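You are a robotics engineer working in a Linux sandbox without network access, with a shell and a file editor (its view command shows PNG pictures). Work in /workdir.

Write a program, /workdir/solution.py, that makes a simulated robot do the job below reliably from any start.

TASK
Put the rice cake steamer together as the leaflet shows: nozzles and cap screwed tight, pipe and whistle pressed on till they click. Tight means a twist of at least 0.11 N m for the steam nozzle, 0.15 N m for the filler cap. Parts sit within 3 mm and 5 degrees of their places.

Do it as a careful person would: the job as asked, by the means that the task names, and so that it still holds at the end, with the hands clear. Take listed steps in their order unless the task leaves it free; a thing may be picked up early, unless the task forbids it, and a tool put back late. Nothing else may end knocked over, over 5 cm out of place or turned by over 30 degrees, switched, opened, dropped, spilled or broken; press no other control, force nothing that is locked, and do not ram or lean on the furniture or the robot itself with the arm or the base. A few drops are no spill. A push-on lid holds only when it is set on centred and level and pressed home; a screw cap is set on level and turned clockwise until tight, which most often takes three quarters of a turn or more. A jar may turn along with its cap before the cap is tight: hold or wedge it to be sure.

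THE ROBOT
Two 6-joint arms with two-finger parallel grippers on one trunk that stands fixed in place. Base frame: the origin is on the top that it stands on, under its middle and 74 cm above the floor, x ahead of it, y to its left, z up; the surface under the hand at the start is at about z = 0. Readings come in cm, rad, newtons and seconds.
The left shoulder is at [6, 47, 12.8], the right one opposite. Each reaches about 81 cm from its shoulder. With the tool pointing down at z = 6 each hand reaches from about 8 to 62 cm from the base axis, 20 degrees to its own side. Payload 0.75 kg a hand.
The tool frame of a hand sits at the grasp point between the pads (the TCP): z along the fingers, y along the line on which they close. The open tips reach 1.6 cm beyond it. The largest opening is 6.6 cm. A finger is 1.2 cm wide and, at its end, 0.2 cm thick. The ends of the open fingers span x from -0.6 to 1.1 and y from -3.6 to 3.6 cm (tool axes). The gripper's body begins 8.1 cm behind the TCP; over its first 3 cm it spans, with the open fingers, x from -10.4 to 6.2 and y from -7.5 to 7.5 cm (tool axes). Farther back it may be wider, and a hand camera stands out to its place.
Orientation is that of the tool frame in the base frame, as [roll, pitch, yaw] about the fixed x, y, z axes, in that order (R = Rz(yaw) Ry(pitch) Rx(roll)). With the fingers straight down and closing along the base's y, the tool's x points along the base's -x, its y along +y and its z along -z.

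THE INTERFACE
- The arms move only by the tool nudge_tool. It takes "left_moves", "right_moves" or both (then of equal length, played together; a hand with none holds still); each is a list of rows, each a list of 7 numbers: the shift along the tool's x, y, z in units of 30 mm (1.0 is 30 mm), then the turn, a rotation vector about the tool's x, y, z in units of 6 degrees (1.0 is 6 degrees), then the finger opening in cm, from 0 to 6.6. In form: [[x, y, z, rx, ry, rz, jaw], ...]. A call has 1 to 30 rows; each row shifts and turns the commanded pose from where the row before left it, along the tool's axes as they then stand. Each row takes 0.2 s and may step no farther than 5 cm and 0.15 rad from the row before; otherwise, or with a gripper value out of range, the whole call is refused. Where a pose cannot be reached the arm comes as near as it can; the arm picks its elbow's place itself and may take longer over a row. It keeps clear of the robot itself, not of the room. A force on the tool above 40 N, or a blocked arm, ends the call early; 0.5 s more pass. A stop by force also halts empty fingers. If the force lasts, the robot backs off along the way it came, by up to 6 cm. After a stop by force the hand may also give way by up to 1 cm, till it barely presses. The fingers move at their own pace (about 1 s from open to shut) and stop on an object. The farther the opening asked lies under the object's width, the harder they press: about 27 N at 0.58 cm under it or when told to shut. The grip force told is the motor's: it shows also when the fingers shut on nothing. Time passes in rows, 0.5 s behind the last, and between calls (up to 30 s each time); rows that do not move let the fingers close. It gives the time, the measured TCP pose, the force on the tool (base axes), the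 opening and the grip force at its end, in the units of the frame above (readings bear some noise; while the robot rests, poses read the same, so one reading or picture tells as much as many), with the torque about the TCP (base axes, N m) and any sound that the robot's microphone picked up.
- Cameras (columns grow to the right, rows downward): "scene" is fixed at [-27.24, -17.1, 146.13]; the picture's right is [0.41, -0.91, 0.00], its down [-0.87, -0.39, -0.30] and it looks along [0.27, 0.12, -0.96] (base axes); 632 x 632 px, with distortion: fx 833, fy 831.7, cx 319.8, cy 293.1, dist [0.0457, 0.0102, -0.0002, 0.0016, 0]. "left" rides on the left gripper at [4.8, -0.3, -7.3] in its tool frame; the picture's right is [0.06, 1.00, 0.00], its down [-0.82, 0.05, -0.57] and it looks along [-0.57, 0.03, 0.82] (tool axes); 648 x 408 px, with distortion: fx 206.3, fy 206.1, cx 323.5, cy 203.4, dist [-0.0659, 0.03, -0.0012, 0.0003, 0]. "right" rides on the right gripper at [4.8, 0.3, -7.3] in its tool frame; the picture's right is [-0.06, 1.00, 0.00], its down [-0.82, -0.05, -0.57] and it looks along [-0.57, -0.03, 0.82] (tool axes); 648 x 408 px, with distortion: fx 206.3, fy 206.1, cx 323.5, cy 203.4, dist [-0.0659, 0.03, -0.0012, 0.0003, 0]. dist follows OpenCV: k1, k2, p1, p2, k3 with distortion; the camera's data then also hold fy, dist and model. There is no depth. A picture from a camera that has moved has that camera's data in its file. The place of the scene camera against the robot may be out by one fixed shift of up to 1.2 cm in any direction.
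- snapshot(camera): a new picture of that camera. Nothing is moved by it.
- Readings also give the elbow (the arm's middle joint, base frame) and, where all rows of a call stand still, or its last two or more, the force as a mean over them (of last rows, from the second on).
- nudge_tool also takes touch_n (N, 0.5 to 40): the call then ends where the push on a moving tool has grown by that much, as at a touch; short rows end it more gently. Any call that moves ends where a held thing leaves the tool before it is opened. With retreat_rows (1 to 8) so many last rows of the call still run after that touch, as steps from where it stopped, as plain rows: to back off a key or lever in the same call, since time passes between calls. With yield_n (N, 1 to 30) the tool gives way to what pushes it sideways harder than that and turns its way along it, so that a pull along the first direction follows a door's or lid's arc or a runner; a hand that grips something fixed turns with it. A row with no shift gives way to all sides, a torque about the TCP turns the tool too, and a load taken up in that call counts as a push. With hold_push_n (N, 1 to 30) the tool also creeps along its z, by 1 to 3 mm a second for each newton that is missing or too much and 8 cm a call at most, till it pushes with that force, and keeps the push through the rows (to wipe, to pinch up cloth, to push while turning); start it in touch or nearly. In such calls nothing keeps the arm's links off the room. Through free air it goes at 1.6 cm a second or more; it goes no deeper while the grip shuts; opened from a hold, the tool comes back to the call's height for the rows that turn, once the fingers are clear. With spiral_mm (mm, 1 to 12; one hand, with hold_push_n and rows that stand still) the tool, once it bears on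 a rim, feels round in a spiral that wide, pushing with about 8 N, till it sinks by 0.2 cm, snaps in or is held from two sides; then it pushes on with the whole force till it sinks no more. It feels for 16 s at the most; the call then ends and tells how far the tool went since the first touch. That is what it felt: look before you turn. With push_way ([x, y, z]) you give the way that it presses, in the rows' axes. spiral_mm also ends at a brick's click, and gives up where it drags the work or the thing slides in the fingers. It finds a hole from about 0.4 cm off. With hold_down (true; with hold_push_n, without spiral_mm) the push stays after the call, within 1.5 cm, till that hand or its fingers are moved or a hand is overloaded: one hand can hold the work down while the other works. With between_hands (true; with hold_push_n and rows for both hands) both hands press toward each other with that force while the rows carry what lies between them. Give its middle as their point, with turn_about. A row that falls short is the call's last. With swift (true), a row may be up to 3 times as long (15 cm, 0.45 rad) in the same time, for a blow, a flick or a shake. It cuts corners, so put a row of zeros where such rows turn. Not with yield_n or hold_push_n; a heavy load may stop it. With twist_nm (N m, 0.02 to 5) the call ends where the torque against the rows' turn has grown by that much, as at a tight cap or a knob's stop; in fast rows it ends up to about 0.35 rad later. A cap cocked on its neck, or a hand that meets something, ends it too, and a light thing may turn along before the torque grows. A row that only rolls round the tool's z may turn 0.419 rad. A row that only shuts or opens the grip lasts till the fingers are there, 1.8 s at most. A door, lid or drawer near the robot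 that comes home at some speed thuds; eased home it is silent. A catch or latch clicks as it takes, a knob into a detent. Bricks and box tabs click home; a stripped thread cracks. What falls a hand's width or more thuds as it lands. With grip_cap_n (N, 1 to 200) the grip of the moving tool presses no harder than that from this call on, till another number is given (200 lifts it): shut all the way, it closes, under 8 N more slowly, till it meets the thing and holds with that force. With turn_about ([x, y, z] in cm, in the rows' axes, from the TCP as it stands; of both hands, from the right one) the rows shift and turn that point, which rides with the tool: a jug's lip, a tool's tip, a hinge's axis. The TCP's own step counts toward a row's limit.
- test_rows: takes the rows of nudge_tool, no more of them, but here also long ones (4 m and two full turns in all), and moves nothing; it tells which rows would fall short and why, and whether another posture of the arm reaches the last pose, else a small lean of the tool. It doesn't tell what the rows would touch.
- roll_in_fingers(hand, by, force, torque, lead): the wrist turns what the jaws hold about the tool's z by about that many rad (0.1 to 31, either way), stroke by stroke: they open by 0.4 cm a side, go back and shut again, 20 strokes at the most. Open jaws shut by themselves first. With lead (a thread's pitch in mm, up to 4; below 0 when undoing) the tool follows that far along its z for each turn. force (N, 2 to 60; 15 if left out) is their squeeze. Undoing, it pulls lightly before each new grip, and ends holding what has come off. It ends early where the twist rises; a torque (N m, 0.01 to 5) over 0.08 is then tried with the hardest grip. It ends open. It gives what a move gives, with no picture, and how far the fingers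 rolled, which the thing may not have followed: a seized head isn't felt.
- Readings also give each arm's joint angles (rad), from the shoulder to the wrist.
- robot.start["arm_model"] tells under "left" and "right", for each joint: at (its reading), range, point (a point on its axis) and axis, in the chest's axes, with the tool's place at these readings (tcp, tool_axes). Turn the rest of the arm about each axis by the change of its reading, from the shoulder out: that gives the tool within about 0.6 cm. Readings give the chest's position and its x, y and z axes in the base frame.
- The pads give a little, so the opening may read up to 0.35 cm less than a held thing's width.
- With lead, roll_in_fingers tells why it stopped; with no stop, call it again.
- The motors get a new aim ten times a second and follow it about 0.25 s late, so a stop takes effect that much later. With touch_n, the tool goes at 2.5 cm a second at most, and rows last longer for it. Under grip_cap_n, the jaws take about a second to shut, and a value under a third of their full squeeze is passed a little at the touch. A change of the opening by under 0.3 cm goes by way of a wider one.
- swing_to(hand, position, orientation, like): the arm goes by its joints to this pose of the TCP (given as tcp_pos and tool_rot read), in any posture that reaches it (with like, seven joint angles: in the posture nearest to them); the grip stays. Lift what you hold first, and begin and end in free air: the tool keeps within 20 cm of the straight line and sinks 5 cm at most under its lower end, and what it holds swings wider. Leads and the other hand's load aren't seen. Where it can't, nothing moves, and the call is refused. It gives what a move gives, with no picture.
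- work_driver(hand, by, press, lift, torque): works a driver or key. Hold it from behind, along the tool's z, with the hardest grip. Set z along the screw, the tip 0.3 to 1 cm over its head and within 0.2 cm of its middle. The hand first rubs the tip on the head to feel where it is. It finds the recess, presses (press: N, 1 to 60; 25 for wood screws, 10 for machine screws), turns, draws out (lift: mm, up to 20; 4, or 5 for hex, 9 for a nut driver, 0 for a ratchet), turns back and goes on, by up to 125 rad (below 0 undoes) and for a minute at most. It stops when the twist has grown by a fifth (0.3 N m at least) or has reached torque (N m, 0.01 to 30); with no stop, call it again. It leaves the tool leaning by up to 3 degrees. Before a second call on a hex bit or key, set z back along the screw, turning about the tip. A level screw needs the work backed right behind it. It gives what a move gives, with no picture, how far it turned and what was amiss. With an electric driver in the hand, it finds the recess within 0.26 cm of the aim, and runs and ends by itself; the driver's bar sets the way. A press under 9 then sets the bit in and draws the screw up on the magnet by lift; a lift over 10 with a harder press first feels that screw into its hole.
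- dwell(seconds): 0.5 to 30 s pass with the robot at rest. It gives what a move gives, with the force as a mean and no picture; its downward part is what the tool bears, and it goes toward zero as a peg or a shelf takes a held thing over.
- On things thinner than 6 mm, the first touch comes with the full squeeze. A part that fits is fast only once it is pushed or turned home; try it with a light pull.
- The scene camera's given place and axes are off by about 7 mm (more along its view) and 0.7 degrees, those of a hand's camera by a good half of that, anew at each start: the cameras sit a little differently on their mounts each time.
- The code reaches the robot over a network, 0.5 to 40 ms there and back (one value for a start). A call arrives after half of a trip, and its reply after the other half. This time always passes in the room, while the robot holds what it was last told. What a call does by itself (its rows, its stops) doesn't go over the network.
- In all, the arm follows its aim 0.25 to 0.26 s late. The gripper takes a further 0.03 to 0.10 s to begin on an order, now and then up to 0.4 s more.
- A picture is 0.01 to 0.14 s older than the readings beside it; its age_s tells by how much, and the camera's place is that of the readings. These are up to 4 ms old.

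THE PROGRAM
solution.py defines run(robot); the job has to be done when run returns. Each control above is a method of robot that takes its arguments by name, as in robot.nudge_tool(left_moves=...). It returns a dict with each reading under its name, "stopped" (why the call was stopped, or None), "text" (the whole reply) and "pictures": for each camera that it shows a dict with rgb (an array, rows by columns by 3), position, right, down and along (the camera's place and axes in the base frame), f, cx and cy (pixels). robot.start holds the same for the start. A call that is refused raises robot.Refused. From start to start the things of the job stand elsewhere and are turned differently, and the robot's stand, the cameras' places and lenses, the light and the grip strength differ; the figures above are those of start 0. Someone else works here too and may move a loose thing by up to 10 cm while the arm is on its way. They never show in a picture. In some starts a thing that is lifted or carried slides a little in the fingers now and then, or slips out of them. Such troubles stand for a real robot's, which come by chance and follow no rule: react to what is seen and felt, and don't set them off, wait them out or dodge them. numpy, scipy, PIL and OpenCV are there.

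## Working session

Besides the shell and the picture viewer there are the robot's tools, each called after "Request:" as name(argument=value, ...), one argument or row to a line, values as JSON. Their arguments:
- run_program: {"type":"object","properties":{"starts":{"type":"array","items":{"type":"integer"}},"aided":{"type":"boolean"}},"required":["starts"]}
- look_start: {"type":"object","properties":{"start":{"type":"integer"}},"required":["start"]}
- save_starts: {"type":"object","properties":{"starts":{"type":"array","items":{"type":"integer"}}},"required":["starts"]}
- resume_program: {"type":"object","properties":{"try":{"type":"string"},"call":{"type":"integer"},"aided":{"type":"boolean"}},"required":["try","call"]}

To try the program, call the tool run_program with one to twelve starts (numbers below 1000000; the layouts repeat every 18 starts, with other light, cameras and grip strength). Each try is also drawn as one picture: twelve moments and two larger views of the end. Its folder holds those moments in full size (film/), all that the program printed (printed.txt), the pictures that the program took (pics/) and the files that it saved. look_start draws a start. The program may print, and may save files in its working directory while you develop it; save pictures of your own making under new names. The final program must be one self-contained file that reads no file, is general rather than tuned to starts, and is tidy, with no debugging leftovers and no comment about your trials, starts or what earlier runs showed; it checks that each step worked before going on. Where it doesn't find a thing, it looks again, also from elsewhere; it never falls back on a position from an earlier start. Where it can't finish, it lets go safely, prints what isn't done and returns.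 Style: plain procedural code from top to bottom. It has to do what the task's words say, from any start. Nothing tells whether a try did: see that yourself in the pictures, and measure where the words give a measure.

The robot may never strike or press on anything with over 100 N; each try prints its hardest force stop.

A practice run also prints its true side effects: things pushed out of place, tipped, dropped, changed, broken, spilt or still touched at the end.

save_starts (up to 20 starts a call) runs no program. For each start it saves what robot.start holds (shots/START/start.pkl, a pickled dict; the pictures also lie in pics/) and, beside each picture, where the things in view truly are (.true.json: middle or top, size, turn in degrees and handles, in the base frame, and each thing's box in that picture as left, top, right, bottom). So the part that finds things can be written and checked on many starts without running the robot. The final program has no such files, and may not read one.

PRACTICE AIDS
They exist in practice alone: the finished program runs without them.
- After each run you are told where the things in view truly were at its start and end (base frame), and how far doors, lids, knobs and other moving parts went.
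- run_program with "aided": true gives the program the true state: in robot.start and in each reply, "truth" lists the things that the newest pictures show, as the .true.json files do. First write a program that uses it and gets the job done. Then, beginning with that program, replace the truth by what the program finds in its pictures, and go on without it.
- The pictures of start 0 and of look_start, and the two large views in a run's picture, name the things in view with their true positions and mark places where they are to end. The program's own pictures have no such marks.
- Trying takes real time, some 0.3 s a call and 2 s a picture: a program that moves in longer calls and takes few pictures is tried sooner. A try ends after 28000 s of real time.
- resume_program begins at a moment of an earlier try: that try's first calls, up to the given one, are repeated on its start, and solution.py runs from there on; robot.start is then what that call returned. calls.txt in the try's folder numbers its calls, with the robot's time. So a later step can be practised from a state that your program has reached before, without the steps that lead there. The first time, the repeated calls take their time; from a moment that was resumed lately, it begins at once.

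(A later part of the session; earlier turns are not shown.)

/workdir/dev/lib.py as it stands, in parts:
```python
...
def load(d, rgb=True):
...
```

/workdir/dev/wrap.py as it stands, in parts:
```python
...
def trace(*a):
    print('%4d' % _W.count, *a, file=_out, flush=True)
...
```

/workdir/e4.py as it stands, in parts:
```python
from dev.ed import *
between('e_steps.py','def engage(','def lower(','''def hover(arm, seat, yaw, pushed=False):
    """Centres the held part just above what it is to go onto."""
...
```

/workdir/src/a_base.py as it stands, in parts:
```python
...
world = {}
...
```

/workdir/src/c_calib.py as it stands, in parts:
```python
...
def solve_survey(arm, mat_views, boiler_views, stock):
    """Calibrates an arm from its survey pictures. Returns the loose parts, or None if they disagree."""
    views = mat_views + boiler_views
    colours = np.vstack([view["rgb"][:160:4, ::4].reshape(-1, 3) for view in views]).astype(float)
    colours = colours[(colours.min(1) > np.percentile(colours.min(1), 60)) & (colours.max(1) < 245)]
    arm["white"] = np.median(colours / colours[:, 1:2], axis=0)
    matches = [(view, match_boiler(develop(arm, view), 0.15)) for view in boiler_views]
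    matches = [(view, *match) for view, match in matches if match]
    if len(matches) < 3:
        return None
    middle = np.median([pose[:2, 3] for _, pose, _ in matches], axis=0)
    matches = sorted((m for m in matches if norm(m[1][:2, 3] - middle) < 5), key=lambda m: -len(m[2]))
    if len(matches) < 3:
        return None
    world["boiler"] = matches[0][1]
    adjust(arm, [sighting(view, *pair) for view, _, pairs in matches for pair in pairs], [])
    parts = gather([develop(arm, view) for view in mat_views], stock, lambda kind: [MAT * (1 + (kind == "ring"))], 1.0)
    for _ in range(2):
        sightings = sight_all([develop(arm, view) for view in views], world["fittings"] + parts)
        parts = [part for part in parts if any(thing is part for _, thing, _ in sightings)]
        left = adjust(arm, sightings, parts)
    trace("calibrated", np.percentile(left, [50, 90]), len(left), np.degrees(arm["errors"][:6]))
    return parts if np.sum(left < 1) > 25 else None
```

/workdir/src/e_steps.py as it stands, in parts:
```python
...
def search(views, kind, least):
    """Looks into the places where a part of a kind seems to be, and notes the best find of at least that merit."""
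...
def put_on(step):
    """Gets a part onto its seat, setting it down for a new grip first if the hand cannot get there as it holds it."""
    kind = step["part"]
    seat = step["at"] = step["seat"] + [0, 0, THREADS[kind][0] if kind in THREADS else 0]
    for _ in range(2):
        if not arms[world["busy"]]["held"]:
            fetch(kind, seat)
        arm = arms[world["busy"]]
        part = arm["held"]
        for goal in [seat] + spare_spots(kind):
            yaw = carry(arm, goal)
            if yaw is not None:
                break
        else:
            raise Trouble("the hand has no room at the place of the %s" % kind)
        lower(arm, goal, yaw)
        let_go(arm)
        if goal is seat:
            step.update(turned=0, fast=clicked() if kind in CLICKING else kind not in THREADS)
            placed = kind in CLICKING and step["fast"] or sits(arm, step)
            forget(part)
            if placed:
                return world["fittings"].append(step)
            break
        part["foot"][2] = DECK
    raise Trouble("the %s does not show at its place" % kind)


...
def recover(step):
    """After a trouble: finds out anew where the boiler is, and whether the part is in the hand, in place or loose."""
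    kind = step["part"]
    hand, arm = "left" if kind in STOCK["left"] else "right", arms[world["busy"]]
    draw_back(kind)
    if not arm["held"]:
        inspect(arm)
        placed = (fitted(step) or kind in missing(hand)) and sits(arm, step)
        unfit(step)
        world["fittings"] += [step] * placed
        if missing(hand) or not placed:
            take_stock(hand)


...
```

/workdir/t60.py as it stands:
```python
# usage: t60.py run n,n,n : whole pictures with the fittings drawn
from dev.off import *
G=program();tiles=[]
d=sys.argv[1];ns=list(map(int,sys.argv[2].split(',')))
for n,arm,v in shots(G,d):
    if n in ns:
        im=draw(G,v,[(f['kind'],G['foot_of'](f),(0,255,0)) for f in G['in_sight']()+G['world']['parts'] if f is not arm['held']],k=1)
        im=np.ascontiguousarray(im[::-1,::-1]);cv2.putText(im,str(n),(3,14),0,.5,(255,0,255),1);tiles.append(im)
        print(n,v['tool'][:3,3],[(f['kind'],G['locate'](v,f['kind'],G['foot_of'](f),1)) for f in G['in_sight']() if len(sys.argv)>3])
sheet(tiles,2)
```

View /workdir/v/a.png

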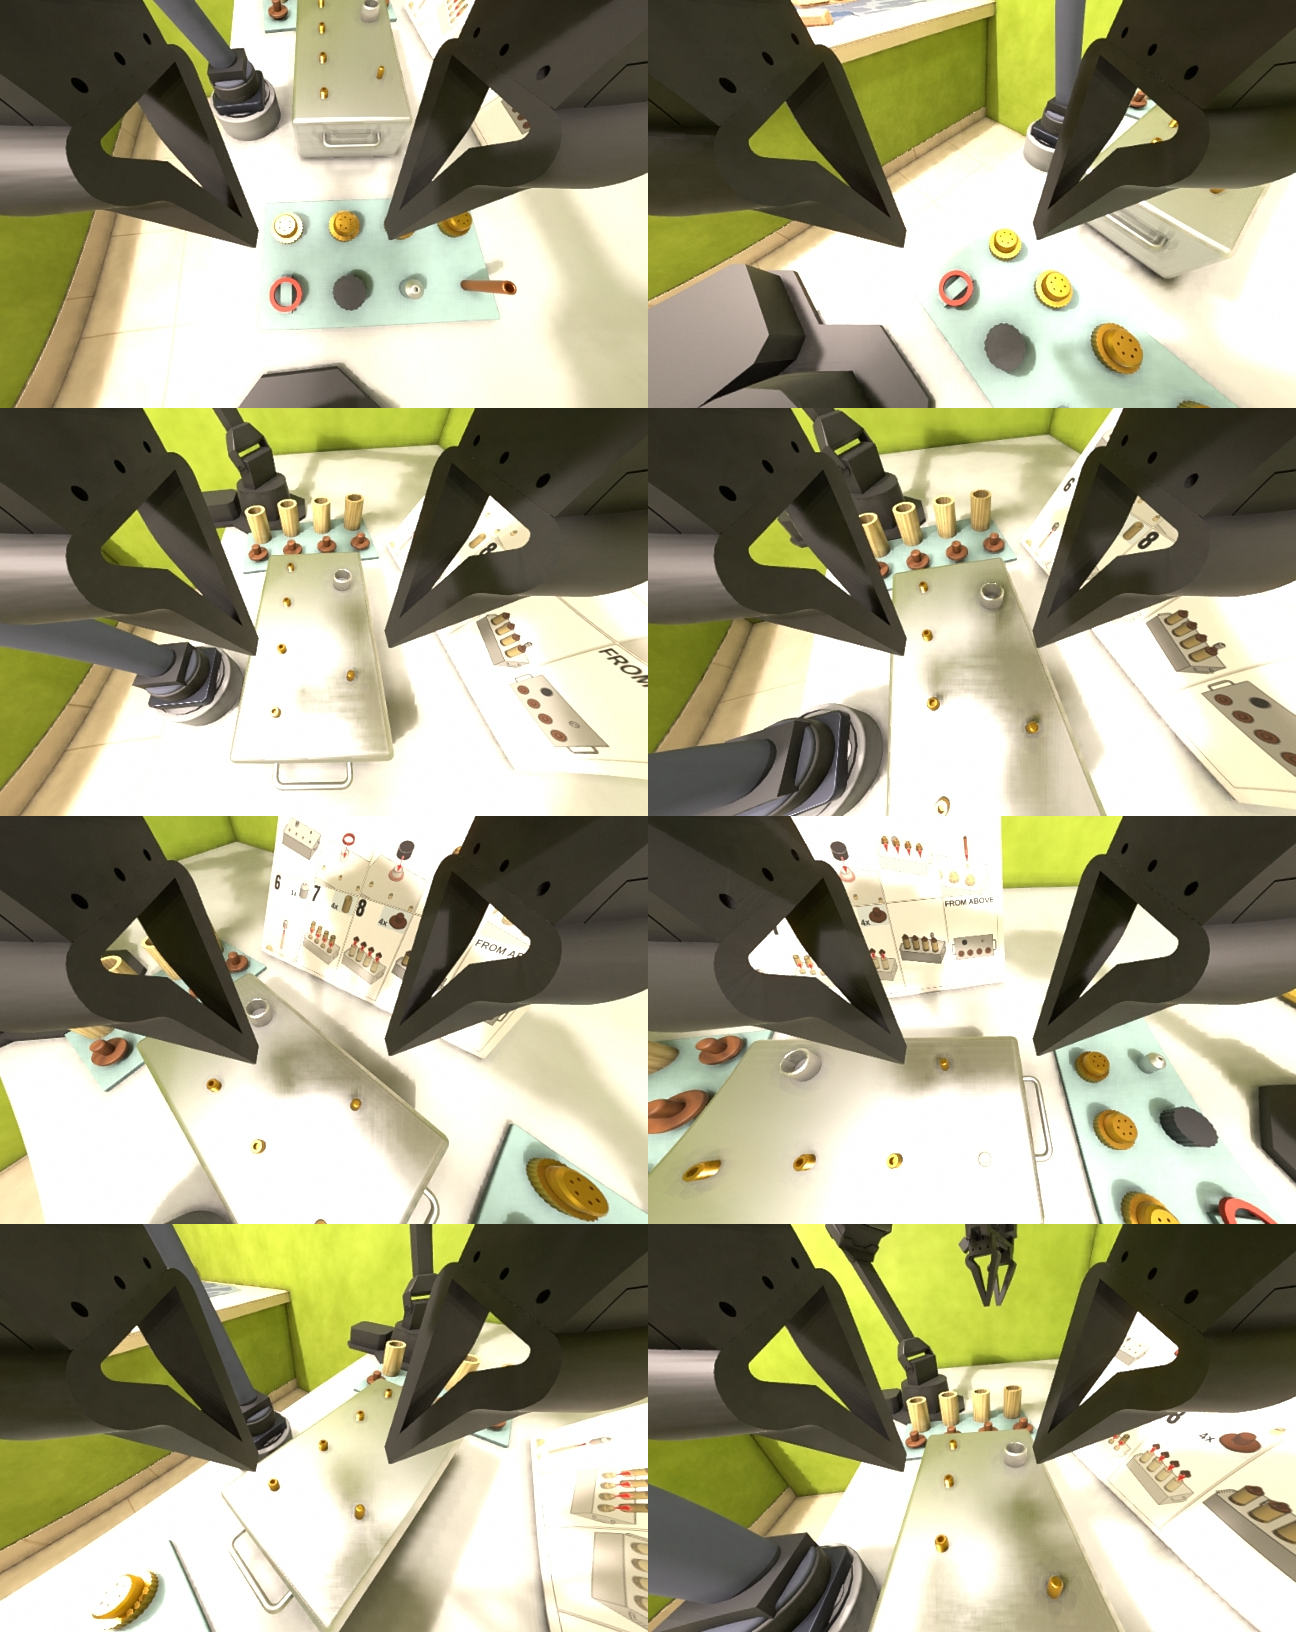

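```bash
cd /workdir; cat > t71.py <<'E'
# white estimators compared
from dev.off import *
import os
for d in sorted(os.listdir('runs')):
    if d[:3] not in ('033','035','036'): continue
    log,sh=load(d);out=[]
    for h in ('left','right'):
        V=[s['pic']['rgb'] for s in sh[3:] if s['cam']==h][:11]
        c=np.vstack([v[:160:4,::4].reshape(-1,3) for v in V]).astype(float)
        a=c[(c.min(1)>np.percentile(c.min(1),60))&(c.max(1)<245)]
        b=c[c.max(1)<245];sat=1-len(b)/len(c);b=b[b.min(1)>np.percentile(b.min(1),70)]
        f=lambda a:np.median(a/a[:,1:2],axis=0)[[0,2]] if len(a) else np.zeros(2)
        out.append('%.2f %5d %.2f %.2f | %.2f %.2f'%(sat,len(a),*f(a),*f(b)))
    print(d,'   '.join(out))
E
python3 t71.py
```

```text
033_start24 0.07 23050 1.02 0.92 | 1.02 0.92   0.16 16739 1.06 0.90 | 1.06 0.90
033_start26 0.08 22787 1.12 0.87 | 1.12 0.87   0.09 22097 1.11 0.90 | 1.11 0.90
033_start27 0.17 16069 1.03 0.89 | 1.04 0.89   0.10 21726 1.04 0.90 | 1.03 0.90
033_start28 0.07 23817 1.01 0.99 | 1.00 0.99   0.09 21882 1.01 0.96 | 1.01 0.96
033_start29 0.03 25752 1.06 0.89 | 1.06 0.90   0.01 27185 1.01 0.90 | 1.01 0.90
033_start30 0.04 25326 1.01 0.98 | 1.01 0.98   0.11 20305 1.08 0.93 | 1.08 0.93
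033_start32 0.06 24074 1.03 0.91 | 1.03 0.92   0.13 19461 1.05 0.88 | 1.05 0.88
033_start33 0.01 27762 0.99 0.97 | 0.99 0.97   0.01 27896 1.01 0.96 | 1.01 0.96
033_start34 0.05 24848 1.01 0.93 | 1.01 0.93   0.04 25343 1.04 0.91 | 1.04 0.91
033_start35 0.03 26364 1.12 0.87 | 1.12 0.88   0.03 26140 1.03 0.92 | 1.04 0.92
033_start36 0.11 20210 1.05 0.93 | 1.05 0.93   0.17 16392 1.04 0.93 | 1.04 0.93
033_start37 0.05 24885 1.09 0.86 | 1.09 0.86   0.05 24042 1.04 0.89 | 1.04 0.89
035_start38 0.08 22587 1.07 0.86 | 1.07 0.86   0.10 21758 1.08 0.87 | 1.08 0.87
035_start39 0.04 25474 1.06 0.94 | 1.06 0.94   0.04 25367 1.07 0.93 | 1.07 0.93
035_start40 0.04 25539 1.07 0.92 | 1.08 0.92   0.05 24844 1.07 0.91 | 1.07 0.91
035_start41 0.22 12834 1.06 0.90 | 1.06 0.90   0.12 20578 1.07 0.89 | 1.07 0.89
036_start42 0.08 22557 1.04 0.89 | 1.04 0.89   0.06 24006 1.05 0.89 | 1.05 0.89
036_start43 0.04 25511 1.01 0.91 | 1.01 0.91   0.05 24579 1.03 0.92 | 1.03 0.92
036_start44 0.03 26054 1.04 0.92 | 1.04 0.92   0.02 26781 1.04 0.92 | 1.04 0.92
036_start45 0.09 22244 1.05 0.92 | 1.05 0.92   0.03 26055 1.04 0.94 | 1.04 0.94
036_start46 0.09 22091 1.09 0.89 | 1.09 0.89   0.27  9982 1.05 0.92 | 1.05 0.92
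036_start47 0.05 24226 1.02 0.96 | 1.02 0.96   0.07 23612 1.02 0.96 | 1.02 0.96
036_start48 0.18 15605 1.06 0.85 | 1.06 0.85   0.08 22829 1.10 0.85 | 1.10 0.85
036_start49 0.12 19734 1.07 0.87 | 1.07 0.87   0.55     0 0.00 0.00 | 1.04 0.88
036_start50 0.24 11628 1.09 0.88 | 1.09 0.88   0.17 17034 1.02 0.93 | 1.02 0.93
036_start51 0.10 21733 1.04 0.94 | 1.04 0.94   0.05 24489 1.03 0.95 | 1.03 0.96
036_start52 0.05 24601 1.00 0.95 | 1.00 0.95   0.12 19901 0.99 0.97 | 0.99 0.97
036_start53 0.06 24164 1.06 0.87 | 1.06 0.87   0.09 22309 1.08 0.87 | 1.08 0.87
```

```bash
cd /workdir; python3 - <<'E'
from dev.ed import *
sub('c_calib.py',("""    colours = colours[(colours.min(1) > np.percentile(colours.min(1), 60)) & (colours.max(1) < 245)]
""","""    colours = colours[colours.max(1) < 245]
    colours = colours[colours.min(1) >= np.percentile(colours.min(1), 70)]
"""))
sub('e_steps.py',("""        world["fittings"] += [step] * placed
""","""        if placed:
            world["fittings"].append(step)
"""))
E
cat > dr.py <<'E'
# what happened from each drop / trouble to the next finished step
import sys,re
d=sys.argv[1];L=open(f'runs/{d}/trace.txt').read().split('\n');lo,hi=(int(sys.argv[2]),int(sys.argv[3])) if len(sys.argv)>3 else (0,99999)
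full=len(sys.argv)>4;step=None;on=False;last=''
for l in L:
    if not l[:4].strip().isdigit(): continue
    m=re.search(r'mark s(\d+)',l)
    if m and m.group(1)!=step: step=m.group(1);on=False
    if re.search('DROP|TROUBLE|LOST',l): on=True
    if not lo<=int(l[:4])<=hi: continue
    if full or on and not re.search(r' (grip|boiler \[|stroke|nip|push|dip|mark|travel|lowered)',l):
        l=re.sub(r'array|np.float64|\s(?=\s)','',l)
        print(l[:150])
E
for s in 42 43 44; do echo == $s; python3 dr.py 036_start$s; done
```

```text
== 42
 484 TROUBLE the right hand was stopped on its way
 490 boiler found again [-0.03 -0.04]
 491 sits nozzle None
 494 sits nozzle None
 497 sits nozzle None
 500 sits nozzle None
 503 sits nozzle None
 518 stock: missing {'nozzle': 1}
 518 suspect nozzle [ 4.68 -25.61 2.1 ] None 0.79 of 1
 518 found nozzle [ 4.68 -25.61 2.1 ] None 0.79
 519 pick nozzle [ 4.7 -25.6 0.8] None right yaw 102 lean 0
 521 seen (([-0.01, 0.04, 0. ]), ([0., 0., 1.]), ([0.68, 1. , 0.95]))
 523 seen (([-0.01, 0.01, 0. ]), ([0., 0., 1.]), ([0.66, 1. , 0.87]))
 529 DROP nozzle row 8 of 14
 531 TROUBLE the nozzle does not sit in the fingers
 537 boiler found again [0.02 0.03]
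 538 sits nozzle None
 541 sits nozzle None
 544 sits nozzle None
 547 sits nozzle None
 550 sits nozzle None
 565 stock: missing {'nozzle': 1}
 565 suspect nozzle [ 12.92 -14.08 9.72] None 0.77 of 1
 565 found nozzle [ 12.92 -14.08 9.72] None 0.77
 566 pick nozzle [ 12.9 -14.1 8.4] None right yaw 84 lean 0
 568 seen (([-0.01, 0. , 0. ]), ([0., 0., 1.]), ([0.68, 1. , 0.97]))
 570 seen (([ 0.02, -0.01, 0. ]), ([0., 0., 1.]), ([0.7 , 1. , 0.93]))
 590 sits nozzle (([ 0.01, -0.02]), ([0.7 , 1. , 0.92]))
 644 STOPPED stopped in row 3 (right hand): the torque grew by the amount asked; the commanded pose is 
 779 DROP mould row 4 of 17
 781 TROUBLE the mould does not sit in the fingers
 787 boiler found again [ 0.01 -0.01]
 787 sits mould (([0.01, 0.02]), ([0.74, 1. , 0.79]))
 787 sits mould (([0.03, 0.01]), ([0.76, 1. , 0.77]))
 787 sits mould (([0.03, 0.08]), ([0.8 , 0.79, 0.69]))
 788 sits mould None
 791 sits mould None
 794 sits mould None
 797 sits mould None
 800 sits mould None
 815 stock: missing {'mould': 1, 'lid': 1}
 815 suspect mould [10.91 29.63 4.3 ] None 0.82 of 1
 815 found mould [10.91 29.63 4.3 ] None 0.82
 815 suspect lid [ 1.57 20.91 2.06] [-0.09 -0.46 0.88] 0.65 of 2
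 827 found lid [ 1.53 20.86 1.91] [-0.07 -0.44 0.89] 0.67
 828 pick mould [10.9 29.6 0.8] None left yaw -78 lean 0
 830 seen (([ 0.01, 0.01, -0. ]), ([0., 0., 1.]), ([0.8 , 1. , 0.71]))
 832 seen (([0. , 0.01, 0. ]), ([0., 0., 1.]), ([0.76, 1. , 0.73]))
 850 sits mould (([0.05, 0.03]), ([0.75, 1. , 0.73]))
 877 TROUBLE the lid did not go home
 880 DROP lid row 0 of 4
 882 TROUBLE the lid does not sit in the fingers
 888 boiler found again [-0.13 -0.01]
 888 sits mould None
 889 sits mould None
 889 LOST mould [-3.41 -9.9 9.59]
 889 sits mould None
 890 sits mould None
 893 sits mould (([ 0.07, -0.06]), ([0.76, 1. , 0.84]))
 893 sits mould (([ 0.03, -0.02]), ([0.78, 0.68, 0.8 ]))
 893 sits mould (([ 0.02, -0.05]), ([0.83, 1. , 0.69]))
 894 sits lid (([-0.02, 0.4 ]), ([0.32, 1. , 0.35]))
 909 stock: missing {'mould': 1, 'lid': 1}
 909 suspect mould [-1.55 16.9 7.11] [-0.72 -0.02 0.69] 0.42 of 24
 909 suspect mould [34.72 16.76 10.17] [0.32 0.18 0.93] 0.35 of 24
 909 suspect lid [38.12 5.13 2.83] [0.37 0.1 0.93] 0.37 of 25
 909 suspect lid [33.14 17.25 12.44] [-0.43 -0.86 -0.28] 0.35 of 25
 930 suspect mould [18.41 -1.23 11.12] [ 0.05 -0.43 0.9 ] 0.41 of 25
 930 suspect mould [13. 41.56 8.92] [-0.69 0.67 0.26] 0.40 of 25
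 930 suspect lid [ 3.74 3.4 10.92] [0.14 0.33 0.93] 0.38 of 26
 930 suspect lid [38.63 -2.97 14.25] [ 0.63 0.68 -0.37] 0.33 of 26
 955 suspect mould [ 14.67 -11.93 13.12] None 0.71 of 15
 955 found mould [ 14.67 -11.93 13.12] None 0.71
 955 suspect lid [ 2.6 -11.77 1.55] None 0.66 of 3
 955 found lid [ 2.6 -11.77 1.55] None 0.66
== 43
 538 DROP pipe row 10 of 18
 540 TROUBLE the pipe does not sit in the fingers
 549 boiler found again [-0.02 0.11]
 550 sits pipe None
 553 sits pipe None
 556 sits pipe None
 559 sits pipe None
 562 sits pipe None
 577 stock: missing {'pipe': 1}
 577 suspect pipe [ 23.07 -11.09 3.25] None 0.70 of 1
 577 found pipe [ 23.07 -11.09 3.25] None 0.70
 578 yaw 114 room 0.4
 578 pick pipe [ 23.1 -11.1 0. ] None right yaw 114 lean 0
 580 seen (([-0.05, -0.09, 0. ]), ([0., 0., 1.]), ([0.72, 1. , 0.7 ]))
 582 seen (([-0.02, 0.03, 0. ]), ([0., 0., 1.]), ([0.65, 1. , 0.81]))
 583 STOPPED stopped in row 5 (right hand): the force on the tool passed its limit at 40 N (the reading
 584 TROUBLE the right hand was stopped on its way
 589 boiler found again [-0.01 -0.08]
 604 stock: missing {}
 605 yaw -60 room 0.1
 605 pick pipe [ 23. -11.1 0. ] None right yaw -60 lean 0
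 608 seen (([0.07, 0.06, 0. ]), ([0., 0., 1.]), ([0.49, 1. , 0.47]))
 610 seen None
 610 TROUBLE the pipe is not where it was
 618 boiler found again [-0.02 -0.02]
 633 stock: missing {}
 634 yaw 138 room -0.3
 634 pick pipe [ 23. -11.2 0. ] None right yaw 138 lean 0
 636 seen (([0.03, 0.01, 0. ]), ([0., 0., 1.]), ([0.7 , 1. , 0.73]))
 641 seen (([ 0.01, -0. , 0. ]), ([0., 0., 1.]), ([0.68, 1. , 0.83]))
 642 STOPPED stopped in row 3 (right hand): the force on the tool passed its limit at 56 N (the reading
 643 TROUBLE the right hand was stopped on its way
 648 boiler found again [ 0.02 -0. ]
 663 stock: missing {}
 664 yaw 114 room 0.7
 664 pick pipe [ 23. -11.2 0. ] None right yaw 114 lean 15
 666 seen (([-0.01, 0.04, 0. ]), ([0., 0., 1.]), ([0.75, 1. , 0.82]))
 669 seen (([-0. , -0.02, 0. ]), ([0., 0., 1.]), ([0.73, 1. , 0.89]))
 920 DROP mould row 7 of 15
 922 TROUBLE the mould does not sit in the fingers
 928 boiler found again [-0.04 0.07]
 928 sits mould (([0.02, 0.07]), ([0.72, 0.84, 0.83]))
 928 sits mould (([ 0.01, -0.03]), ([0.75, 0.62, 0.8 ]))
 928 sits mould (([ 0.06, -0.08]), ([0.75, 1. , 0.72]))
 929 sits mould None
 932 sits mould None
 935 sits mould None
 938 sits mould None
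 941 sits mould None
 956 stock: missing {'mould': 1}
 956 suspect mould [11.83 21.47 4.3 ] None 0.79 of 1
 956 found mould [11.83 21.47 4.3 ] None 0.79
 957 pick mould [11.8 21.5 0.8] None left yaw -72 lean 0
 959 seen (([ 0.04, -0.22, -0. ]), ([0., 0., 1.]), ([0.61, 1. , 0.73]))
 961 seen (([-0.02, 0. , 0. ]), ([0., 0., 1.]), ([0.53, 1. , 0.84]))
 985 sits mould (([ 0.04, -0.09]), ([0.79, 1. , 0.86]))
1064 DROP lid row 7 of 19
1066 TROUBLE the lid does not sit in the fingers
1072 boiler found again [-0.09 0.03]
1072 sits mould None
1073 sits mould None
1076 sits mould (([ 0.15, -0.04]), ([0.78, 1. , 0.8 ]))
1076 sits lid None
1077 sits lid (([0. , 0.08]), ([0.63, 1. , 0.74]))
1077 sits lid None
1078 sits lid (([ 0.03, -0.04]), ([0.63, 1. , 0.71]))
1078 sits lid (([ 0.1 , -0.08]), ([0.7 , 1. , 0.53]))
1079 sits lid (([0.08, 0.13]), ([0.35, 1. , 0.3 ]))
1082 sits lid None
1085 sits lid (([-0.07, 0.06]), ([0.33, 1. , 0.47]))
1088 sits lid (([0.1 , 0.02]), ([0.33, 1. , 0.59]))
1091 sits lid (([-0.02, 0.12]), ([0.31, 1. , 0.55]))
1106 stock: missing {'lid': 1}
1106 suspect lid [16.32 31.4 2.35] None 0.75 of 1
1106 found lid [16.32 31.4 2.35] None 0.75
1107 pick lid [16.3 31.4 0.8] None left yaw -60 lean 0
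1109 seen (([-0. , 0.02, 0. ]), ([0., 0., 1.]), ([0.73, 1. , 0.9 ]))
1111 seen (([ 0.06, -0.01, 0. ]), ([0., 0., 1.]), ([0.66, 0.97, 0.86]))
1128 sits lid (([ 0.08, -0.01]), ([0.69, 0.98, 0.82]))
1131 boiler found again [-0.13 0. ]
1131 sits lid None
1132 sits lid None
1135 sits lid (([0.05, 0.02]), ([0.68, 1. , 0.79]))
1135 sits lid None
1136 sits lid None
1139 sits lid (([0.03, 0.01]), ([0.65, 1. , 0.8 ]))
1139 sits lid (([ 0.1 , -0.08]), ([0.69, 1. , 0.52]))
1139 sits lid None
1140 sits lid None
1143 sits lid (([0.23, 0. ]), ([0.63, 1. , 0.71]))
1145 END real 2521 cpu 86
== 44
 274 TROUBLE the nozzle is not where it was
 279 boiler found again [-0.02 0.03]
 294 stock: missing {'nozzle': 1}
 294 suspect nozzle [ 15.53 -28.74 2.15] [ 0.34 -0.39 0.86] 0.47 of 26
 306 found nozzle [ 15.35 -28.44 2.1 ] None 0.67
 307 pick nozzle [ 15.4 -28.4 0.8] None right yaw 132 lean 15
 309 seen (([ 0.01, -0.02, 0. ]), ([0., 0., 1.]), ([0.71, 1. , 0.85]))
 311 seen (([-0.07, -0.01, 0. ]), ([0., 0., 1.]), ([0.7 , 1. , 0.88]))
 332 spiral [0.14 0.31 0.97] 
 345 sits nozzle (([ 0. , -0.03]), ([0.64, 1. , 0.9 ]))
 394 STOPPED stopped in row 10 (left hand): the torque grew by the amount asked; the commanded pose is 
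 614 DROP whistle row 4 of 16
 616 TROUBLE the whistle does not sit in the fingers
 622 boiler found again [ 0.01 -0.04]
 623 sits whistle None
 626 sits whistle None
 629 sits whistle None
 632 sits whistle (([ 0.4 , -0.98]), ([0.31, 1. , 0.38]))
 635 sits whistle None
 650 stock: missing {'whistle': 1}
 650 suspect whistle [ 20.32 -22.69 2.17] None 0.66 of 1
 650 found whistle [ 20.32 -22.69 2.17] None 0.66
 651 pick whistle [ 20.3 -22.7 0.8] None right yaw 66 lean 0
 653 seen (([ 0.02, 0.02, -0. ]), ([0., 0., 1.]), ([0.58, 1. , 0.83]))
 656 seen (([0. , 0.01, 0. ]), ([0., 0., 1.]), ([0.54, 1. , 0.89]))
 672 spiral [-0.01 -0.03 0.16] snap
 714 DROP mould row 4 of 21
 716 TROUBLE the mould does not sit in the fingers
 722 boiler found again [-0.03 0.07]
 722 sits mould (([0.01, 0.02]), ([0.68, 0.66, 0.92]))
 723 sits mould None
 726 sits mould None
 741 stock: missing {'mould': 1}
 741 suspect mould [17.57 33.19 4.3 ] None 0.72 of 1
 741 found mould [17.57 33.19 4.3 ] None 0.72
 742 pick mould [17.6 33.2 0.8] None left yaw -48 lean 0
 744 seen (([ 0.03, -0.04, -0. ]), ([0., 0., 1.]), ([0.7 , 1. , 0.85]))
 747 seen (([-0.05, 0.01, 0. ]), ([0., 0., 1.]), ([0.67, 1. , 0.91]))
 771 sits mould (([ 0.12, -0.02]), ([0.7 , 1. , 0.74]))
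 878 TROUBLE the lid did not go home
 881 DROP lid row 6 of 11
 883 TROUBLE the lid does not sit in the fingers
 889 boiler found again [-0.14 -0.05]
 889 sits mould None
 890 sits mould None
 893 sits mould (([0.11, 0.03]), ([0.67, 0.9 , 0.85]))
 893 sits mould (([0.06, 0.12]), ([0.69, 1. , 0.77]))
 893 sits mould None
 894 sits mould None
 897 sits mould (([0.07, 0.1 ]), ([0.68, 1. , 0.83]))
 897 sits lid None
 898 sits lid (([0.06, 0.08]), ([0.57, 1. , 0.87]))
 899 sits lid (([ 0.1, -0.1]), ([0.33, 1. , 0.51]))
 902 sits lid (([0.12, 0.17]), ([0.34, 0.98, 0.64]))
 917 stock: missing {'lid': 1}
 917 suspect lid [15.41 0.18 9.77] [ 0.78 0.02 -0.63] 0.56 of 25
 929 suspect lid [ 5.54 9.9 10.38] [0.06 0.61 0.79] 0.29 of 25
 950 suspect lid [15.43 0.35 9.86] [ 0.79 0.03 -0.61] 0.54 of 25
 962 suspect lid [ 3.04 2.89 11.38] None 0.29 of 25
 987 suspect lid [15.46 0.34 9.85] [ 0.79 0.04 -0.61] 0.55 of 26
 999 found lid [15.53 0.38 9.76] [ 0.79 0.04 -0.61] 0.55
1000 yaw -174 room 0.2
1000 pick lid [14.3 0.3 10.7] [ 0.79 0.04 -0.61] right yaw -174 lean -55
1003 seen (([-0.45, 0.02, 0.11]), ([ 0.8 , 0.04, -0.6 ]), ([0.53, 0.93, 0.82]))
1006 seen (([0.08, 0. , 0.01]), ([ 0.8 , 0.04, -0.6 ]), ([0.51, 0.72, 0.76]))
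1025 sits lid (([0.09, 0.02]), ([0.64, 0.8 , 0.41]))
```

```bash
cd /workdir; sed -i 's/lowered)/lowered|sits|seen)/' dr.py; for s in 45 46 47; do echo == $s; python3 dr.py 036_start$s | grep -v "boiler found again" | cut -c1-120 | awk '!/suspect/ || $NF>0 {print}' | grep -v "suspect.* 0\.[0-3]. of" | head -60; done
```

```text
== 45
 192 TROUBLE the right hand was stopped on its way
 217 stock: missing {'nozzle': 1}
 217 suspect nozzle [ 26.63 -21.64 2.1 ] None 0.63 of 2
 217 found nozzle [ 26.63 -21.64 2.1 ] None 0.63
 218 pick nozzle [ 26.6 -21.6 0.8] None right yaw 24 lean 25
 291 STOPPED stopped in row 10 (left hand): the torque grew by the amount asked; the commanded pose is 
 406 DROP nozzle row 5 of 17
 408 TROUBLE the nozzle does not sit in the fingers
 439 stock: missing {'nozzle': 1}
 439 suspect nozzle [ 10.22 -15.36 1.3 ] None 0.62 of 26
 451 found nozzle [ 10.22 -15.38 1.3 ] None 0.62
 452 pick nozzle [ 10.2 -15.4 0. ] None right yaw 66 lean 0
 516 STOPPED stopped in row 9 (right hand): the torque grew by the amount asked; the commanded pose is 
 748 DROP mould row 7 of 16
 750 TROUBLE the mould does not sit in the fingers
 784 stock: missing {'mould': 1}
 784 suspect mould [ 6.25 18.73 2.1 ] [ 0.12 0.99 -0. ] 0.65 of 1
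 796 found mould [ 6.24 18.72 2.08] [ 0.12 0.99 -0. ] 0.64
 799 yaw -96 room 0.8
 799 pick mould [ 5.8 15.3 2.1] [ 0.12 0.99 -0. ] left yaw -96 lean -45
 825 TROUBLE the mould did not go home
 836 TROUBLE the mould did not go home
 867 TROUBLE the mould does not show at its place
 900 stock: missing {'mould': 1, 'lid': 1}
 900 suspect mould [35.31 1.43 4.3 ] [ 0.03 -1. -0.05] 0.46 of 11
 909 suspect lid [24.97 32.25 2.35] None 0.75 of 1
 909 found lid [24.97 32.25 2.35] None 0.75
 930 suspect mould [-5.22 29.04 10.09] [-0.64 0. 0.77] 0.45 of 25
 955 suspect mould [-5.22 29.04 10.09] [-0.64 0. 0.77] 0.45 of 25
 955 TROUBLE no mould was found within reach
 977 stock: missing {'mould': 1}
 977 suspect mould [-4.46 20.23 8.58] [-0.63 -0.01 0.78] 0.43 of 15
 998 suspect mould [-4.96 28.53 10.45] [-0.64 0. 0.77] 0.40 of 24
1023 suspect mould [-4.96 28.53 10.45] [-0.64 0. 0.77] 0.40 of 25
1023 suspect mould [ 7.84 -38.16 2.54] [-1. -0. -0.01] 0.40 of 25
1023 TROUBLE no mould was found within reach
1045 stock: missing {'mould': 1}
1045 suspect mould [-4.51 20.24 8.52] [-0.63 -0. 0.78] 0.43 of 15
1045 suspect mould [32.39 -3.38 9.31] [-0.49 0.3 0.82] 0.41 of 15
1066 suspect mould [-5.23 28.99 10.19] [-0.64 0. 0.77] 0.42 of 25
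1066 suspect mould [-0.34 41.48 11.84] [0.01 0.96 0.29] 0.42 of 25
1091 suspect mould [-5.23 28.99 10.19] [-0.64 0. 0.77] 0.42 of 25
1091 suspect mould [-0.34 41.48 11.84] [0.01 0.96 0.29] 0.42 of 25
1091 TROUBLE no mould was found within reach
1113 stock: missing {'mould': 1}
1113 suspect mould [-4.52 20.19 8.46] [-0.63 0.01 0.77] 0.43 of 13
1134 suspect mould [13.13 42.98 12.18] [0.67 0.66 0.34] 0.41 of 21
1134 suspect mould [-0.42 41.48 11.83] [0. 0.96 0.29] 0.41 of 21
1159 suspect mould [13.13 42.98 12.18] [0.67 0.66 0.34] 0.41 of 25
1159 suspect mould [-0.42 41.48 11.83] [0. 0.96 0.29] 0.41 of 25
1159 TROUBLE no mould was found within reach
1181 stock: missing {'mould': 1}
1181 suspect mould [-4.51 20.26 8.43] [-0.63 -0. 0.78] 0.42 of 16
1202 suspect mould [-0.28 41.48 11.91] [0.01 0.96 0.29] 0.42 of 25
1202 suspect mould [13.42 42.51 11.11] [ 1. 0.01 -0.07] 0.40 of 25
1227 suspect mould [-0.28 41.48 11.91] [0.01 0.96 0.29] 0.42 of 25
1227 suspect mould [13.42 42.51 11.11] [ 1. 0.01 -0.07] 0.40 of 25
1227 TROUBLE no mould was found within reach
1249 stock: missing {'mould': 1}
1249 suspect mould [-4.2 20.3 8.97] [-0.63 -0.01 0.78] 0.45 of 11
== 46
 92 TROUBLE the ring did not go home
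 291 DROP nozzle row 11 of 18
 293 TROUBLE the nozzle does not sit in the fingers
 327 stock: missing {'nozzle': 1}
 327 suspect nozzle [15.73 -3.01 9.72] None 0.70 of 1
 327 found nozzle [15.73 -3.01 9.72] None 0.70
 328 pick nozzle [15.7 -3. 8.4] None left yaw -72 lean 0
 398 STOPPED stopped in row 9 (left hand): the torque grew by the amount asked; the commanded pose is n
 698 DROP mould row 5 of 15
 700 TROUBLE the mould does not sit in the fingers
 734 stock: missing {'mould': 1}
 734 suspect mould [10. 19.72 1.79] [ 0.84 0.54 -0. ] 0.67 of 1
 746 found mould [10.01 19.75 1.89] [0.84 0.55 0.01] 0.62
 747 yaw -126 room -0.2
 747 pick mould [12.9 21.7 1.9] [-0.84 -0.55 -0.01] left yaw -126 lean 45
 795 DROP lid row 6 of 23
 797 TROUBLE the lid does not sit in the fingers
 832 stock: missing {'lid': 1}
 832 suspect lid [24.12 18.43 1.55] None 0.60 of 26
 844 suspect lid [24.12 18.41 1.55] None 0.60 of 26
 877 suspect lid [24.12 18.42 1.55] None 0.59 of 27
 889 found lid [24.12 18.41 1.55] None 0.53
 890 yaw -144 room 0.8
 890 pick lid [24.1 18.4 0. ] None left yaw -144 lean 25
 988 LOST lid [-3.41 -9.9 15.79]
 989 LOST mould [-3.41 -9.9 9.59]
 996 LOST lid [-3.41 -3.3 15.79]
1003 LOST mould [-3.41 -3.3 9.59]
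1016 LOST lid [-3.41 3.3 15.79]
1029 LOST mould [-3.41 3.3 9.59]
1044 stock: missing {'mould': 3, 'lid': 3}
1044 suspect mould [14.35 12.6 11.92] None 0.47 of 22
1056 suspect mould [33.23 17.05 11.65] [ 0.45 -0.25 0.86] 0.46 of 22
1089 suspect mould [ 14.44 -12.96 4.97] [-1. 0.03 0. ] 0.56 of 25
1102 suspect mould [-3.98 28.47 10.76] [-0.65 0.01 0.76] 0.52 of 25
1140 suspect mould [-3.98 28.47 10.76] [-0.65 0.01 0.76] 0.52 of 25
1153 suspect mould [14.32 12.69 11.92] None 0.44 of 25
1153 TROUBLE no mould was found within reach
1159 CRASH Traceback (most recent call last):
== 47
 585 DROP whistle row 8 of 16
 587 TROUBLE the whistle does not sit in the fingers
 621 stock: missing {'whistle': 1}
 621 suspect whistle [ 21.16 -17.45 1.37] None 0.64 of 1
 621 found whistle [ 21.16 -17.45 1.37] None 0.64
 622 yaw 126 room 0.1
 622 pick whistle [ 21.2 -17.4 0. ] None right yaw 126 lean 0
 625 STOPPED stopped in row 5 (right hand): the force on the tool passed its limit at 58 N (the reading
 626 TROUBLE the right hand was stopped on its way
 646 stock: missing {}
 647 yaw -54 room -0.1
 647 pick whistle [ 21.1 -17.5 0. ] None right yaw -54 lean 0
 653 STOPPED stopped in row 4 (right hand): the force on the tool passed its limit at 49 N (the reading
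 654 TROUBLE the right hand was stopped on its way
 674 stock: missing {}
 675 yaw 120 room 0.9
 675 pick whistle [ 21.1 -17.5 0. ] None right yaw 120 lean 15
 757 DROP mould row 12 of 19
 759 TROUBLE the mould does not sit in the fingers
 793 stock: missing {'mould': 1}
 793 suspect mould [17.1 3.82 10.55] [ 0.36 -0.93 0.01] 0.61 of 14
 805 found mould [17.12 3.73 10.42] [-0.36 0.93 -0.01] 0.60
 806 yaw 96 room -0.2
 806 pick mould [15.9 7. 10.4] [ 0.36 -0.93 0.01] right yaw 96 lean -25
 817 unsettled [ 0.41 -0.04 0.34] 0.914315238649559
 817 TROUBLE the hand does not get to its place
 838 stock: missing {'mould': 1}
 838 suspect mould [17.09 4.23 10.53] [-0.37 0.93 -0.01] 0.60 of 13
 850 found mould [17.08 4.21 10.42] [-0.37 0.93 -0.01] 0.60
 851 yaw -78 room -0.1
 851 pick mould [15.8 7.5 10.4] [ 0.37 -0.93 0.01] right yaw -78 lean 35
 863 STOPPED stopped in row 5 (right hand): the force on the tool passed its limit at 44 N (the reading
 864 TROUBLE the right hand was stopped on its way
 886 stock: missing {'mould': 1}
 886 suspect mould [16.93 6.24 10.53] [ 0.41 -0.91 0.01] 0.55 of 14
 898 found mould [16.94 6.18 10.39] [-0.41 0.91 -0.01] 0.56
 899 yaw -78 room -0.2
 899 pick mould [15.5 9.4 10.4] [ 0.41 -0.91 0.01] right yaw -78 lean 35
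 909 STOPPED stopped in row 4 (right hand): the force on the tool passed its limit at 48 N (the reading
 910 TROUBLE the right hand was stopped on its way
 932 stock: missing {'mould': 1}
 932 suspect mould [16.78 7.8 10.52] [-0.43 0.9 -0.02] 0.55 of 13
 944 found mould [16.77 7.74 10.4 ] [-0.43 0.9 -0.01] 0.58
 945 yaw -72 room -0.2
 945 pick mould [15.3 10.9 10.4] [ 0.43 -0.9 0.01] right yaw -72 lean 35
 956 STOPPED stopped in row 4 (right hand): the force on the tool passed its limit at 40 N (the reading
 957 TROUBLE the right hand was stopped on its way
 979 stock: missing {'mould': 1}
 979 suspect mould [16.48 9.15 10.5 ] [-0.46 0.89 -0.01] 0.55 of 14
 991 found mould [16.46 9.12 10.4 ] [-0.47 0.89 -0.01] 0.55
 992 yaw -72 room -0.1
 992 pick mould [14.8 12.2 10.4] [ 0.47 -0.89 0.01] right yaw -72 lean 35
1003 STOPPED stopped in row 4 (right hand): the force on the tool passed its limit at 40 N (the reading
1004 TROUBLE the right hand was stopped on its way
1026 stock: missing {'mould': 1, 'lid': 2}
1026 suspect mould [16.22 10.33 10.55] [-0.49 0.87 -0.01] 0.53 of 17
1038 found mould [16.2 10.25 10.41] [-0.49 0.87 -0.01] 0.56
1038 suspect lid [27.03 24.96 2.35] None 0.67 of 1
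1038 found lid [27.03 24.96 2.35] None 0.67
1038 suspect lid [19.67 25.54 2.35] None 0.64 of 1
```

```bash
cd /workdir; python3 dr.py 036_start46 980 1030 f | cut -c1-110; python3 dr.py 036_start46 84 100 f; python3 t60.py 036_start46 988,989,992,995
```

```text
 980 push 1 [ 0.05 -0.08 -0.09] 
 981 grip [ 0.03 -0.01 -0.08] [-0.3 0.2] q 0.67 w 1.64
 981 lowered [ 0.03 -0.06 -0.01] to -0.15 tilt 0.00 
 984 sits lid (([0.02, 0.07]), ([0.71, 1. , 0.77]))
 987 boiler found again [ 5.86 -1.27]
 987 sits lid None
 988 sits lid None
 988 LOST lid [-3.41 -9.9 15.79]
 988 sits mould None
 989 sits mould None
 989 LOST mould [-3.41 -9.9 9.59]
 989 sits lid None
 990 sits lid None
 993 sits lid None
 996 sits lid None
 996 LOST lid [-3.41 -3.3 15.79]
 996 sits mould None
 997 sits mould None
1000 sits mould None
1003 sits mould None
1003 LOST mould [-3.41 -3.3 9.59]
1003 sits lid None
1004 sits lid None
1007 sits lid None
1010 sits lid None
1013 sits lid None
1016 sits lid None
1016 LOST lid [-3.41 3.3 15.79]
1016 sits mould None
1017 sits mould None
1020 sits mould None
1023 sits mould None
1026 sits mould None
1029 sits mould None
1029 LOST mould [-3.41 3.3 9.59]
1029 sits lid (([ 0.09, -0.05]), ([0.69, 1. , 0.58]))
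 86 grip [ 0. -0.01 -0.01] [-0.1 0.1] q 0.76 w 3.59
 87 dip [0.02 0.02 2.12] [0.03 0.1 1.73] entry 1.74 
 90 grip [-0.14 0.01 -0.14] [-0.2 0.3] q 0.41 w 3.59
 90 spiral [-0.04 0.1 0.51] 
 91 push 1 [-0.03 0.09 0.48] 
 92 grip [ 0.19 -0.01 0.06] [-10. -0.3] q 0.42 w 3.59
 92 lowered [-0.08 -0.07 0.37] to 0.43 tilt 0.18 
 92 TROUBLE the ring did not go home
 94 == mark s0
 97 grip [-0.01 0. 0.02] [0. 0.] q 0.76 w 3.59
 97 boiler ['0.00+0.05j', '*0.02-0.01j']
988 [16.96  4.39 26.11] []
989 [16.96  4.39 26.11] []
```

View /workdir/v/a.png

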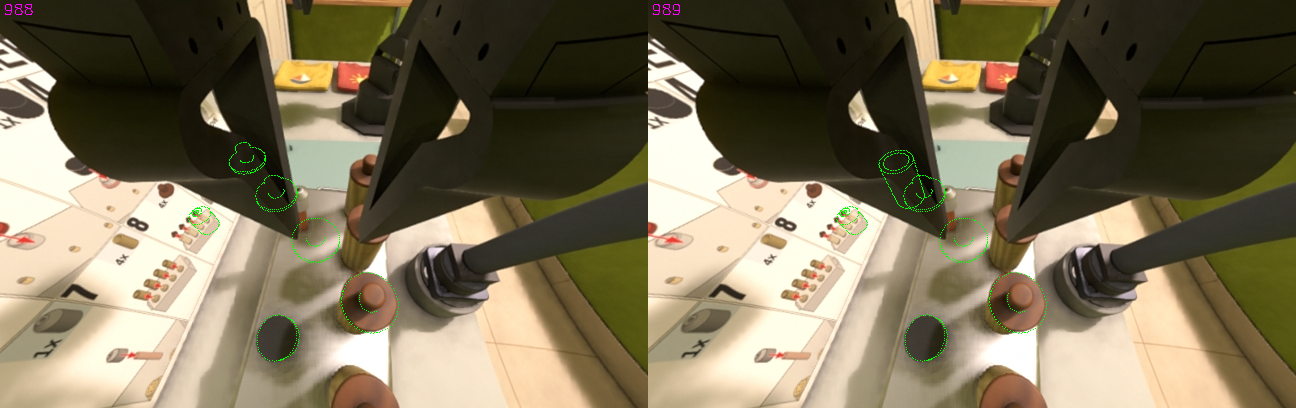

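```bash
cd /workdir; python3 dr.py 036_start48 60 175 f | grep -v "sits.*None" | cut -c1-120 | head -44; cat t50.py; cat t61.py
```

```text
 72 pick ring [ 5.9 -33.9 1.6] None right yaw 96 lean -15
 74 seen (([ 0.02, -0.07, 0. ]), ([0., 0., 1.]), ([0.85, 1. , 1. ]))
 76 seen (([-0.01, -0.02, 0. ]), ([0., 0., 1.]), ([0.78, 1. , 0.81]))
 80 grip [0.01 0.02 0.02] [0.5 0.1] q 0.65 w 3.68
 83 grip [-0.03 0. 0.02] [0.7 0. ] q 0.66 w 3.68
 83 boiler ['0.04+0.01j', '*0.03+0.03j']
 88 grip [-0.01 0. 0.01] [0.4 0. ] q 0.69 w 3.68
 89 dip [ 0.07 -0.03 2.24] [ 0.08 -0.06 1.35] entry 1.74 
 90 push 1 [0.01 0.01 0.31] 
 91 grip [-0. 0. 0.] [0.2 0. ] q 0.67 w 3.68
 91 lowered [0.01 0.01 0.3 ] to 0.36 tilt 0.01 
 94 sits ringed neck (([-0.04, 0.02]), ([0.69, 1. , 0.62]))
 94 == mark s1
 160 pick cap [ 13.3 -33.6 0.8] None right yaw -66 lean 25
 163 seen (([-0.03, -0.05, 0. ]), ([0., 0., 1.]), ([0.54, 1. , 1. ]))
 166 seen (([-0. , -0.06, 0. ]), ([0., 0., 1.]), ([0.51, 1. , 0.76]))
 171 grip [ 0.03 0.03 -0.03] [0.2 0.1] q 0.53 w 3.68
 172 DROP cap row 7 of 26
 174 grip [ 0.02 -0.06 0.01] [-1.1 -0.2] q 0.20 w 5.16
 174 TROUBLE the cap does not sit in the fingers
from dev.lib import *
d=sys.argv[1];n0,n1=map(int,sys.argv[2:4]);name=sys.argv[4]
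log,_=load(d,False)
for e in log:
    if n0<=e['n']<=n1 and e['call']=='snapshot':
        print(e['n'],[{k:v for k,v in t.items() if k not in('box','size','name')} for t in things(e['r'].get('truth',[])) if name in t['name']][:int(sys.argv[5]) if len(sys.argv)>5 else 9])
from dev.lib import *
for d in sorted(glob.glob('/workdir/runs/%s_start*'%sys.argv[1])):
    log,_=load(d,False);last={}
    e=[e for e in log if e['call']=='snapshot'][-1]
    print(os.path.basename(d),[l.split('DROP')[1].split()[0][:3]+l.split('row')[1].split()[0] for l in open(d+'/trace.txt') if 'DROP' in l])
    print('   ',[(t['name'].split()[-1],t['centre'],t['tilt']) for t in things(e['r']['truth']) if t.get('tilt',0)>3])
```

```bash
cd /workdir; python3 dr.py 036_start48 175 270 f | grep -v "sits.*None" | cut -c1-120 | head -24; python3 t50.py 036_start48 174 215 cap | tail -3; python3 t50.py 036_start48 660 670 cap | tail -1
```

```text
 180 boiler found again [-0.04 -0.01]
 190 sits cap (([ 0.25, -0.28]), ([0.3, 1. , 0.8]))
 193 sits cap (([-0.3, -0.1]), ([0.34, 1. , 0.7 ]))
 208 stock: missing {'cap': 1}
 208 suspect cap [ 18.84 -29.8 1.79] None 0.64 of 1
 208 found cap [ 18.84 -29.8 1.79] None 0.64
 208 == mark s1
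 209 pick cap [ 18.8 -29.8 0.8] None right yaw 108 lean 15
 211 seen (([-0.03, -0.02, 0. ]), ([0., 0., 1.]), ([0.57, 1. , 0.99]))
 213 seen (([-0.02, -0.01, 0. ]), ([0., 0., 1.]), ([0.55, 1. , 0.98]))
 217 grip [ 0.1 -0.04 -0.04] [-0.4 0.1] q 0.60 w 3.62
 220 grip [ 0.04 -0.01 -0.03] [-0.3 0. ] q 0.58 w 3.62
 220 boiler ['-0.01+0.00j', '*-0.03-0.01j']
 223 grip [ 0. -0.01 -0.01] [-0. 0.1] q 0.61 w 3.62
 224 dip [0.02 0.05 1.07] [0.08 0.06 0.68] entry 0.64 
 227 grip [-0. -0.01 -0. ] [-0.1 -0.1] q 0.56 w 3.62
 227 spiral [-0.19 0.35 0.66] 
 230 grip [ 0. -0. -0.] [-0.1 -0.1] q 0.59 w 3.62
 231 dip [-0.05 0. 1.14] [-0.07 0.01 0.69] entry 0.64 
 234 grip [ 0.03 0.03 -0.05] [-0.1 -0.2] q 0.60 w 3.62
 234 spiral [ 0.45 -0.59 0.7 ] 
 238 grip [-0.03 -0.02 0.04] [ 0.2 -0. ] q 0.58 w 3.62
 239 dip [0.03 0. 1.02] [ 0.03 -0. 0.69] entry 0.64 
 242 grip [ 0.01 -0.01 -0.01] [-0.2 -0. ] q 0.58 w 3.60
208 [{'centre': [17.1, -30.2, 1.8], 'yaw': -25.0, 'tilt': 180, 'foot_top_z': [0.8, 2.8]}]
211 [{'centre': [17.1, -30.2, 1.8], 'yaw': -25.0, 'tilt': 180, 'foot_top_z': [0.8, 2.8]}]
213 [{'centre': [17.1, -30.2, 1.8], 'yaw': -25.0, 'tilt': 180, 'foot_top_z': [0.8, 2.8]}]
668 [{'centre': [20.5, -3.0, 9.4], 'yaw': -9.0, 'tilt': 180, 'foot_top_z': [8.4, 10.4]}]
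```

```bash
cd /workdir; for d in runs/03[2356]_*; do grep -H -B3 "STOPPED" $d/trace.txt | grep -v "^--" | awk '/STOPPED/{ if ($0 !~ /torque grew|force on the tool/) print prev2 " || " prev " || " $0 } {prev2=prev; prev=$0}' | sed 's#runs/##g; s#/trace.txt##g; s/array//g; s/  */ /g' | cut -c1-330; done | sed 's/03._start[0-9]*[-:]//2g'; python3 dr.py 036_start42 474 486 f; python3 dr.py 036_start45 180 194 f
```

```text
033_start24- 676 seen (([-0.02, 0.04]), ([0.7 , 1. , 0.92])) ||  683 grip [-0.09 -0.05 0.05] [0. 0.1] q 0.75 w 3.98 ||  685 STOPPED stopped in row 8 (left hand): the held thing left the tool; the commanded pose is now the 
033_start28- 355 seen (([-0., 0.]), ([0.74, 1. , 0.94])) ||  360 grip [0.05 0.11 0.16] [0.1 0.1] q 0.74 w 3.83 ||  362 STOPPED stopped in row 11 (right hand): the held thing left the tool; the commanded pose is now th
036_start42- 477 seen (([0.01, 0.04, 0. ]), ([0., 0., 1.]), ([0.68, 1. , 0.97])) ||  479 seen (([-0. , -0.01, 0. ]), ([0., 0., 1.]), ([0.66, 1. , 0.86])) ||  483 STOPPED stopped in row 6 (right hand): the held thing left the tool; the commanded pose is now the
036_start45- 185 seen (([0.01, 0.03, 0. ]), ([0., 0., 1.]), ([0.67, 1. , 0.94])) ||  188 seen (([-0.03, 0. , 0. ]), ([0., 0., 1.]), ([0.65, 1. , 0.88])) ||  191 STOPPED stopped in row 6 (right hand): the held thing left the tool; the commanded pose is now the
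036_start51-1271 yaw 108 room -0.2 || 1271 pick lid [17.5 20. 2.4] [-0.45 0.64 -0.62] left yaw 108 lean 85 || 1273 STOPPED out of reach
036_start51-1480 seen (([ 0.03, -0.04, 0. ]), ([-0.44, 0.65, -0.62]), ([0.6 , 1. , 0.92])) || 1484 seen (([-0.01, -0. , 0.01]), ([-0.44, 0.65, -0.62]), ([0.62, 1. , 0.98])) || 1488 STOPPED out of reach
 474 == mark s5
 475 pick nozzle [ 4.6 -25.4 0.8] None right yaw 102 lean 0
 477 seen (([0.01, 0.04, 0. ]), ([0., 0., 1.]), ([0.68, 1. , 0.97]))
 479 seen (([-0. , -0.01, 0. ]), ([0., 0., 1.]), ([0.66, 1. , 0.86]))
 483 STOPPED stopped in row 6 (right hand): the held thing left the tool; the commanded pose is now the
 484 TROUBLE the right hand was stopped on its way
 181 == mark s2
 182 pick nozzle [ 26.5 -21.9 0.8] None right yaw 24 lean 25
 185 seen (([0.01, 0.03, 0. ]), ([0., 0., 1.]), ([0.67, 1. , 0.94]))
 188 seen (([-0.03, 0. , 0. ]), ([0., 0., 1.]), ([0.65, 1. , 0.88]))
 191 STOPPED stopped in row 6 (right hand): the held thing left the tool; the commanded pose is now the
 192 TROUBLE the right hand was stopped on its way
```

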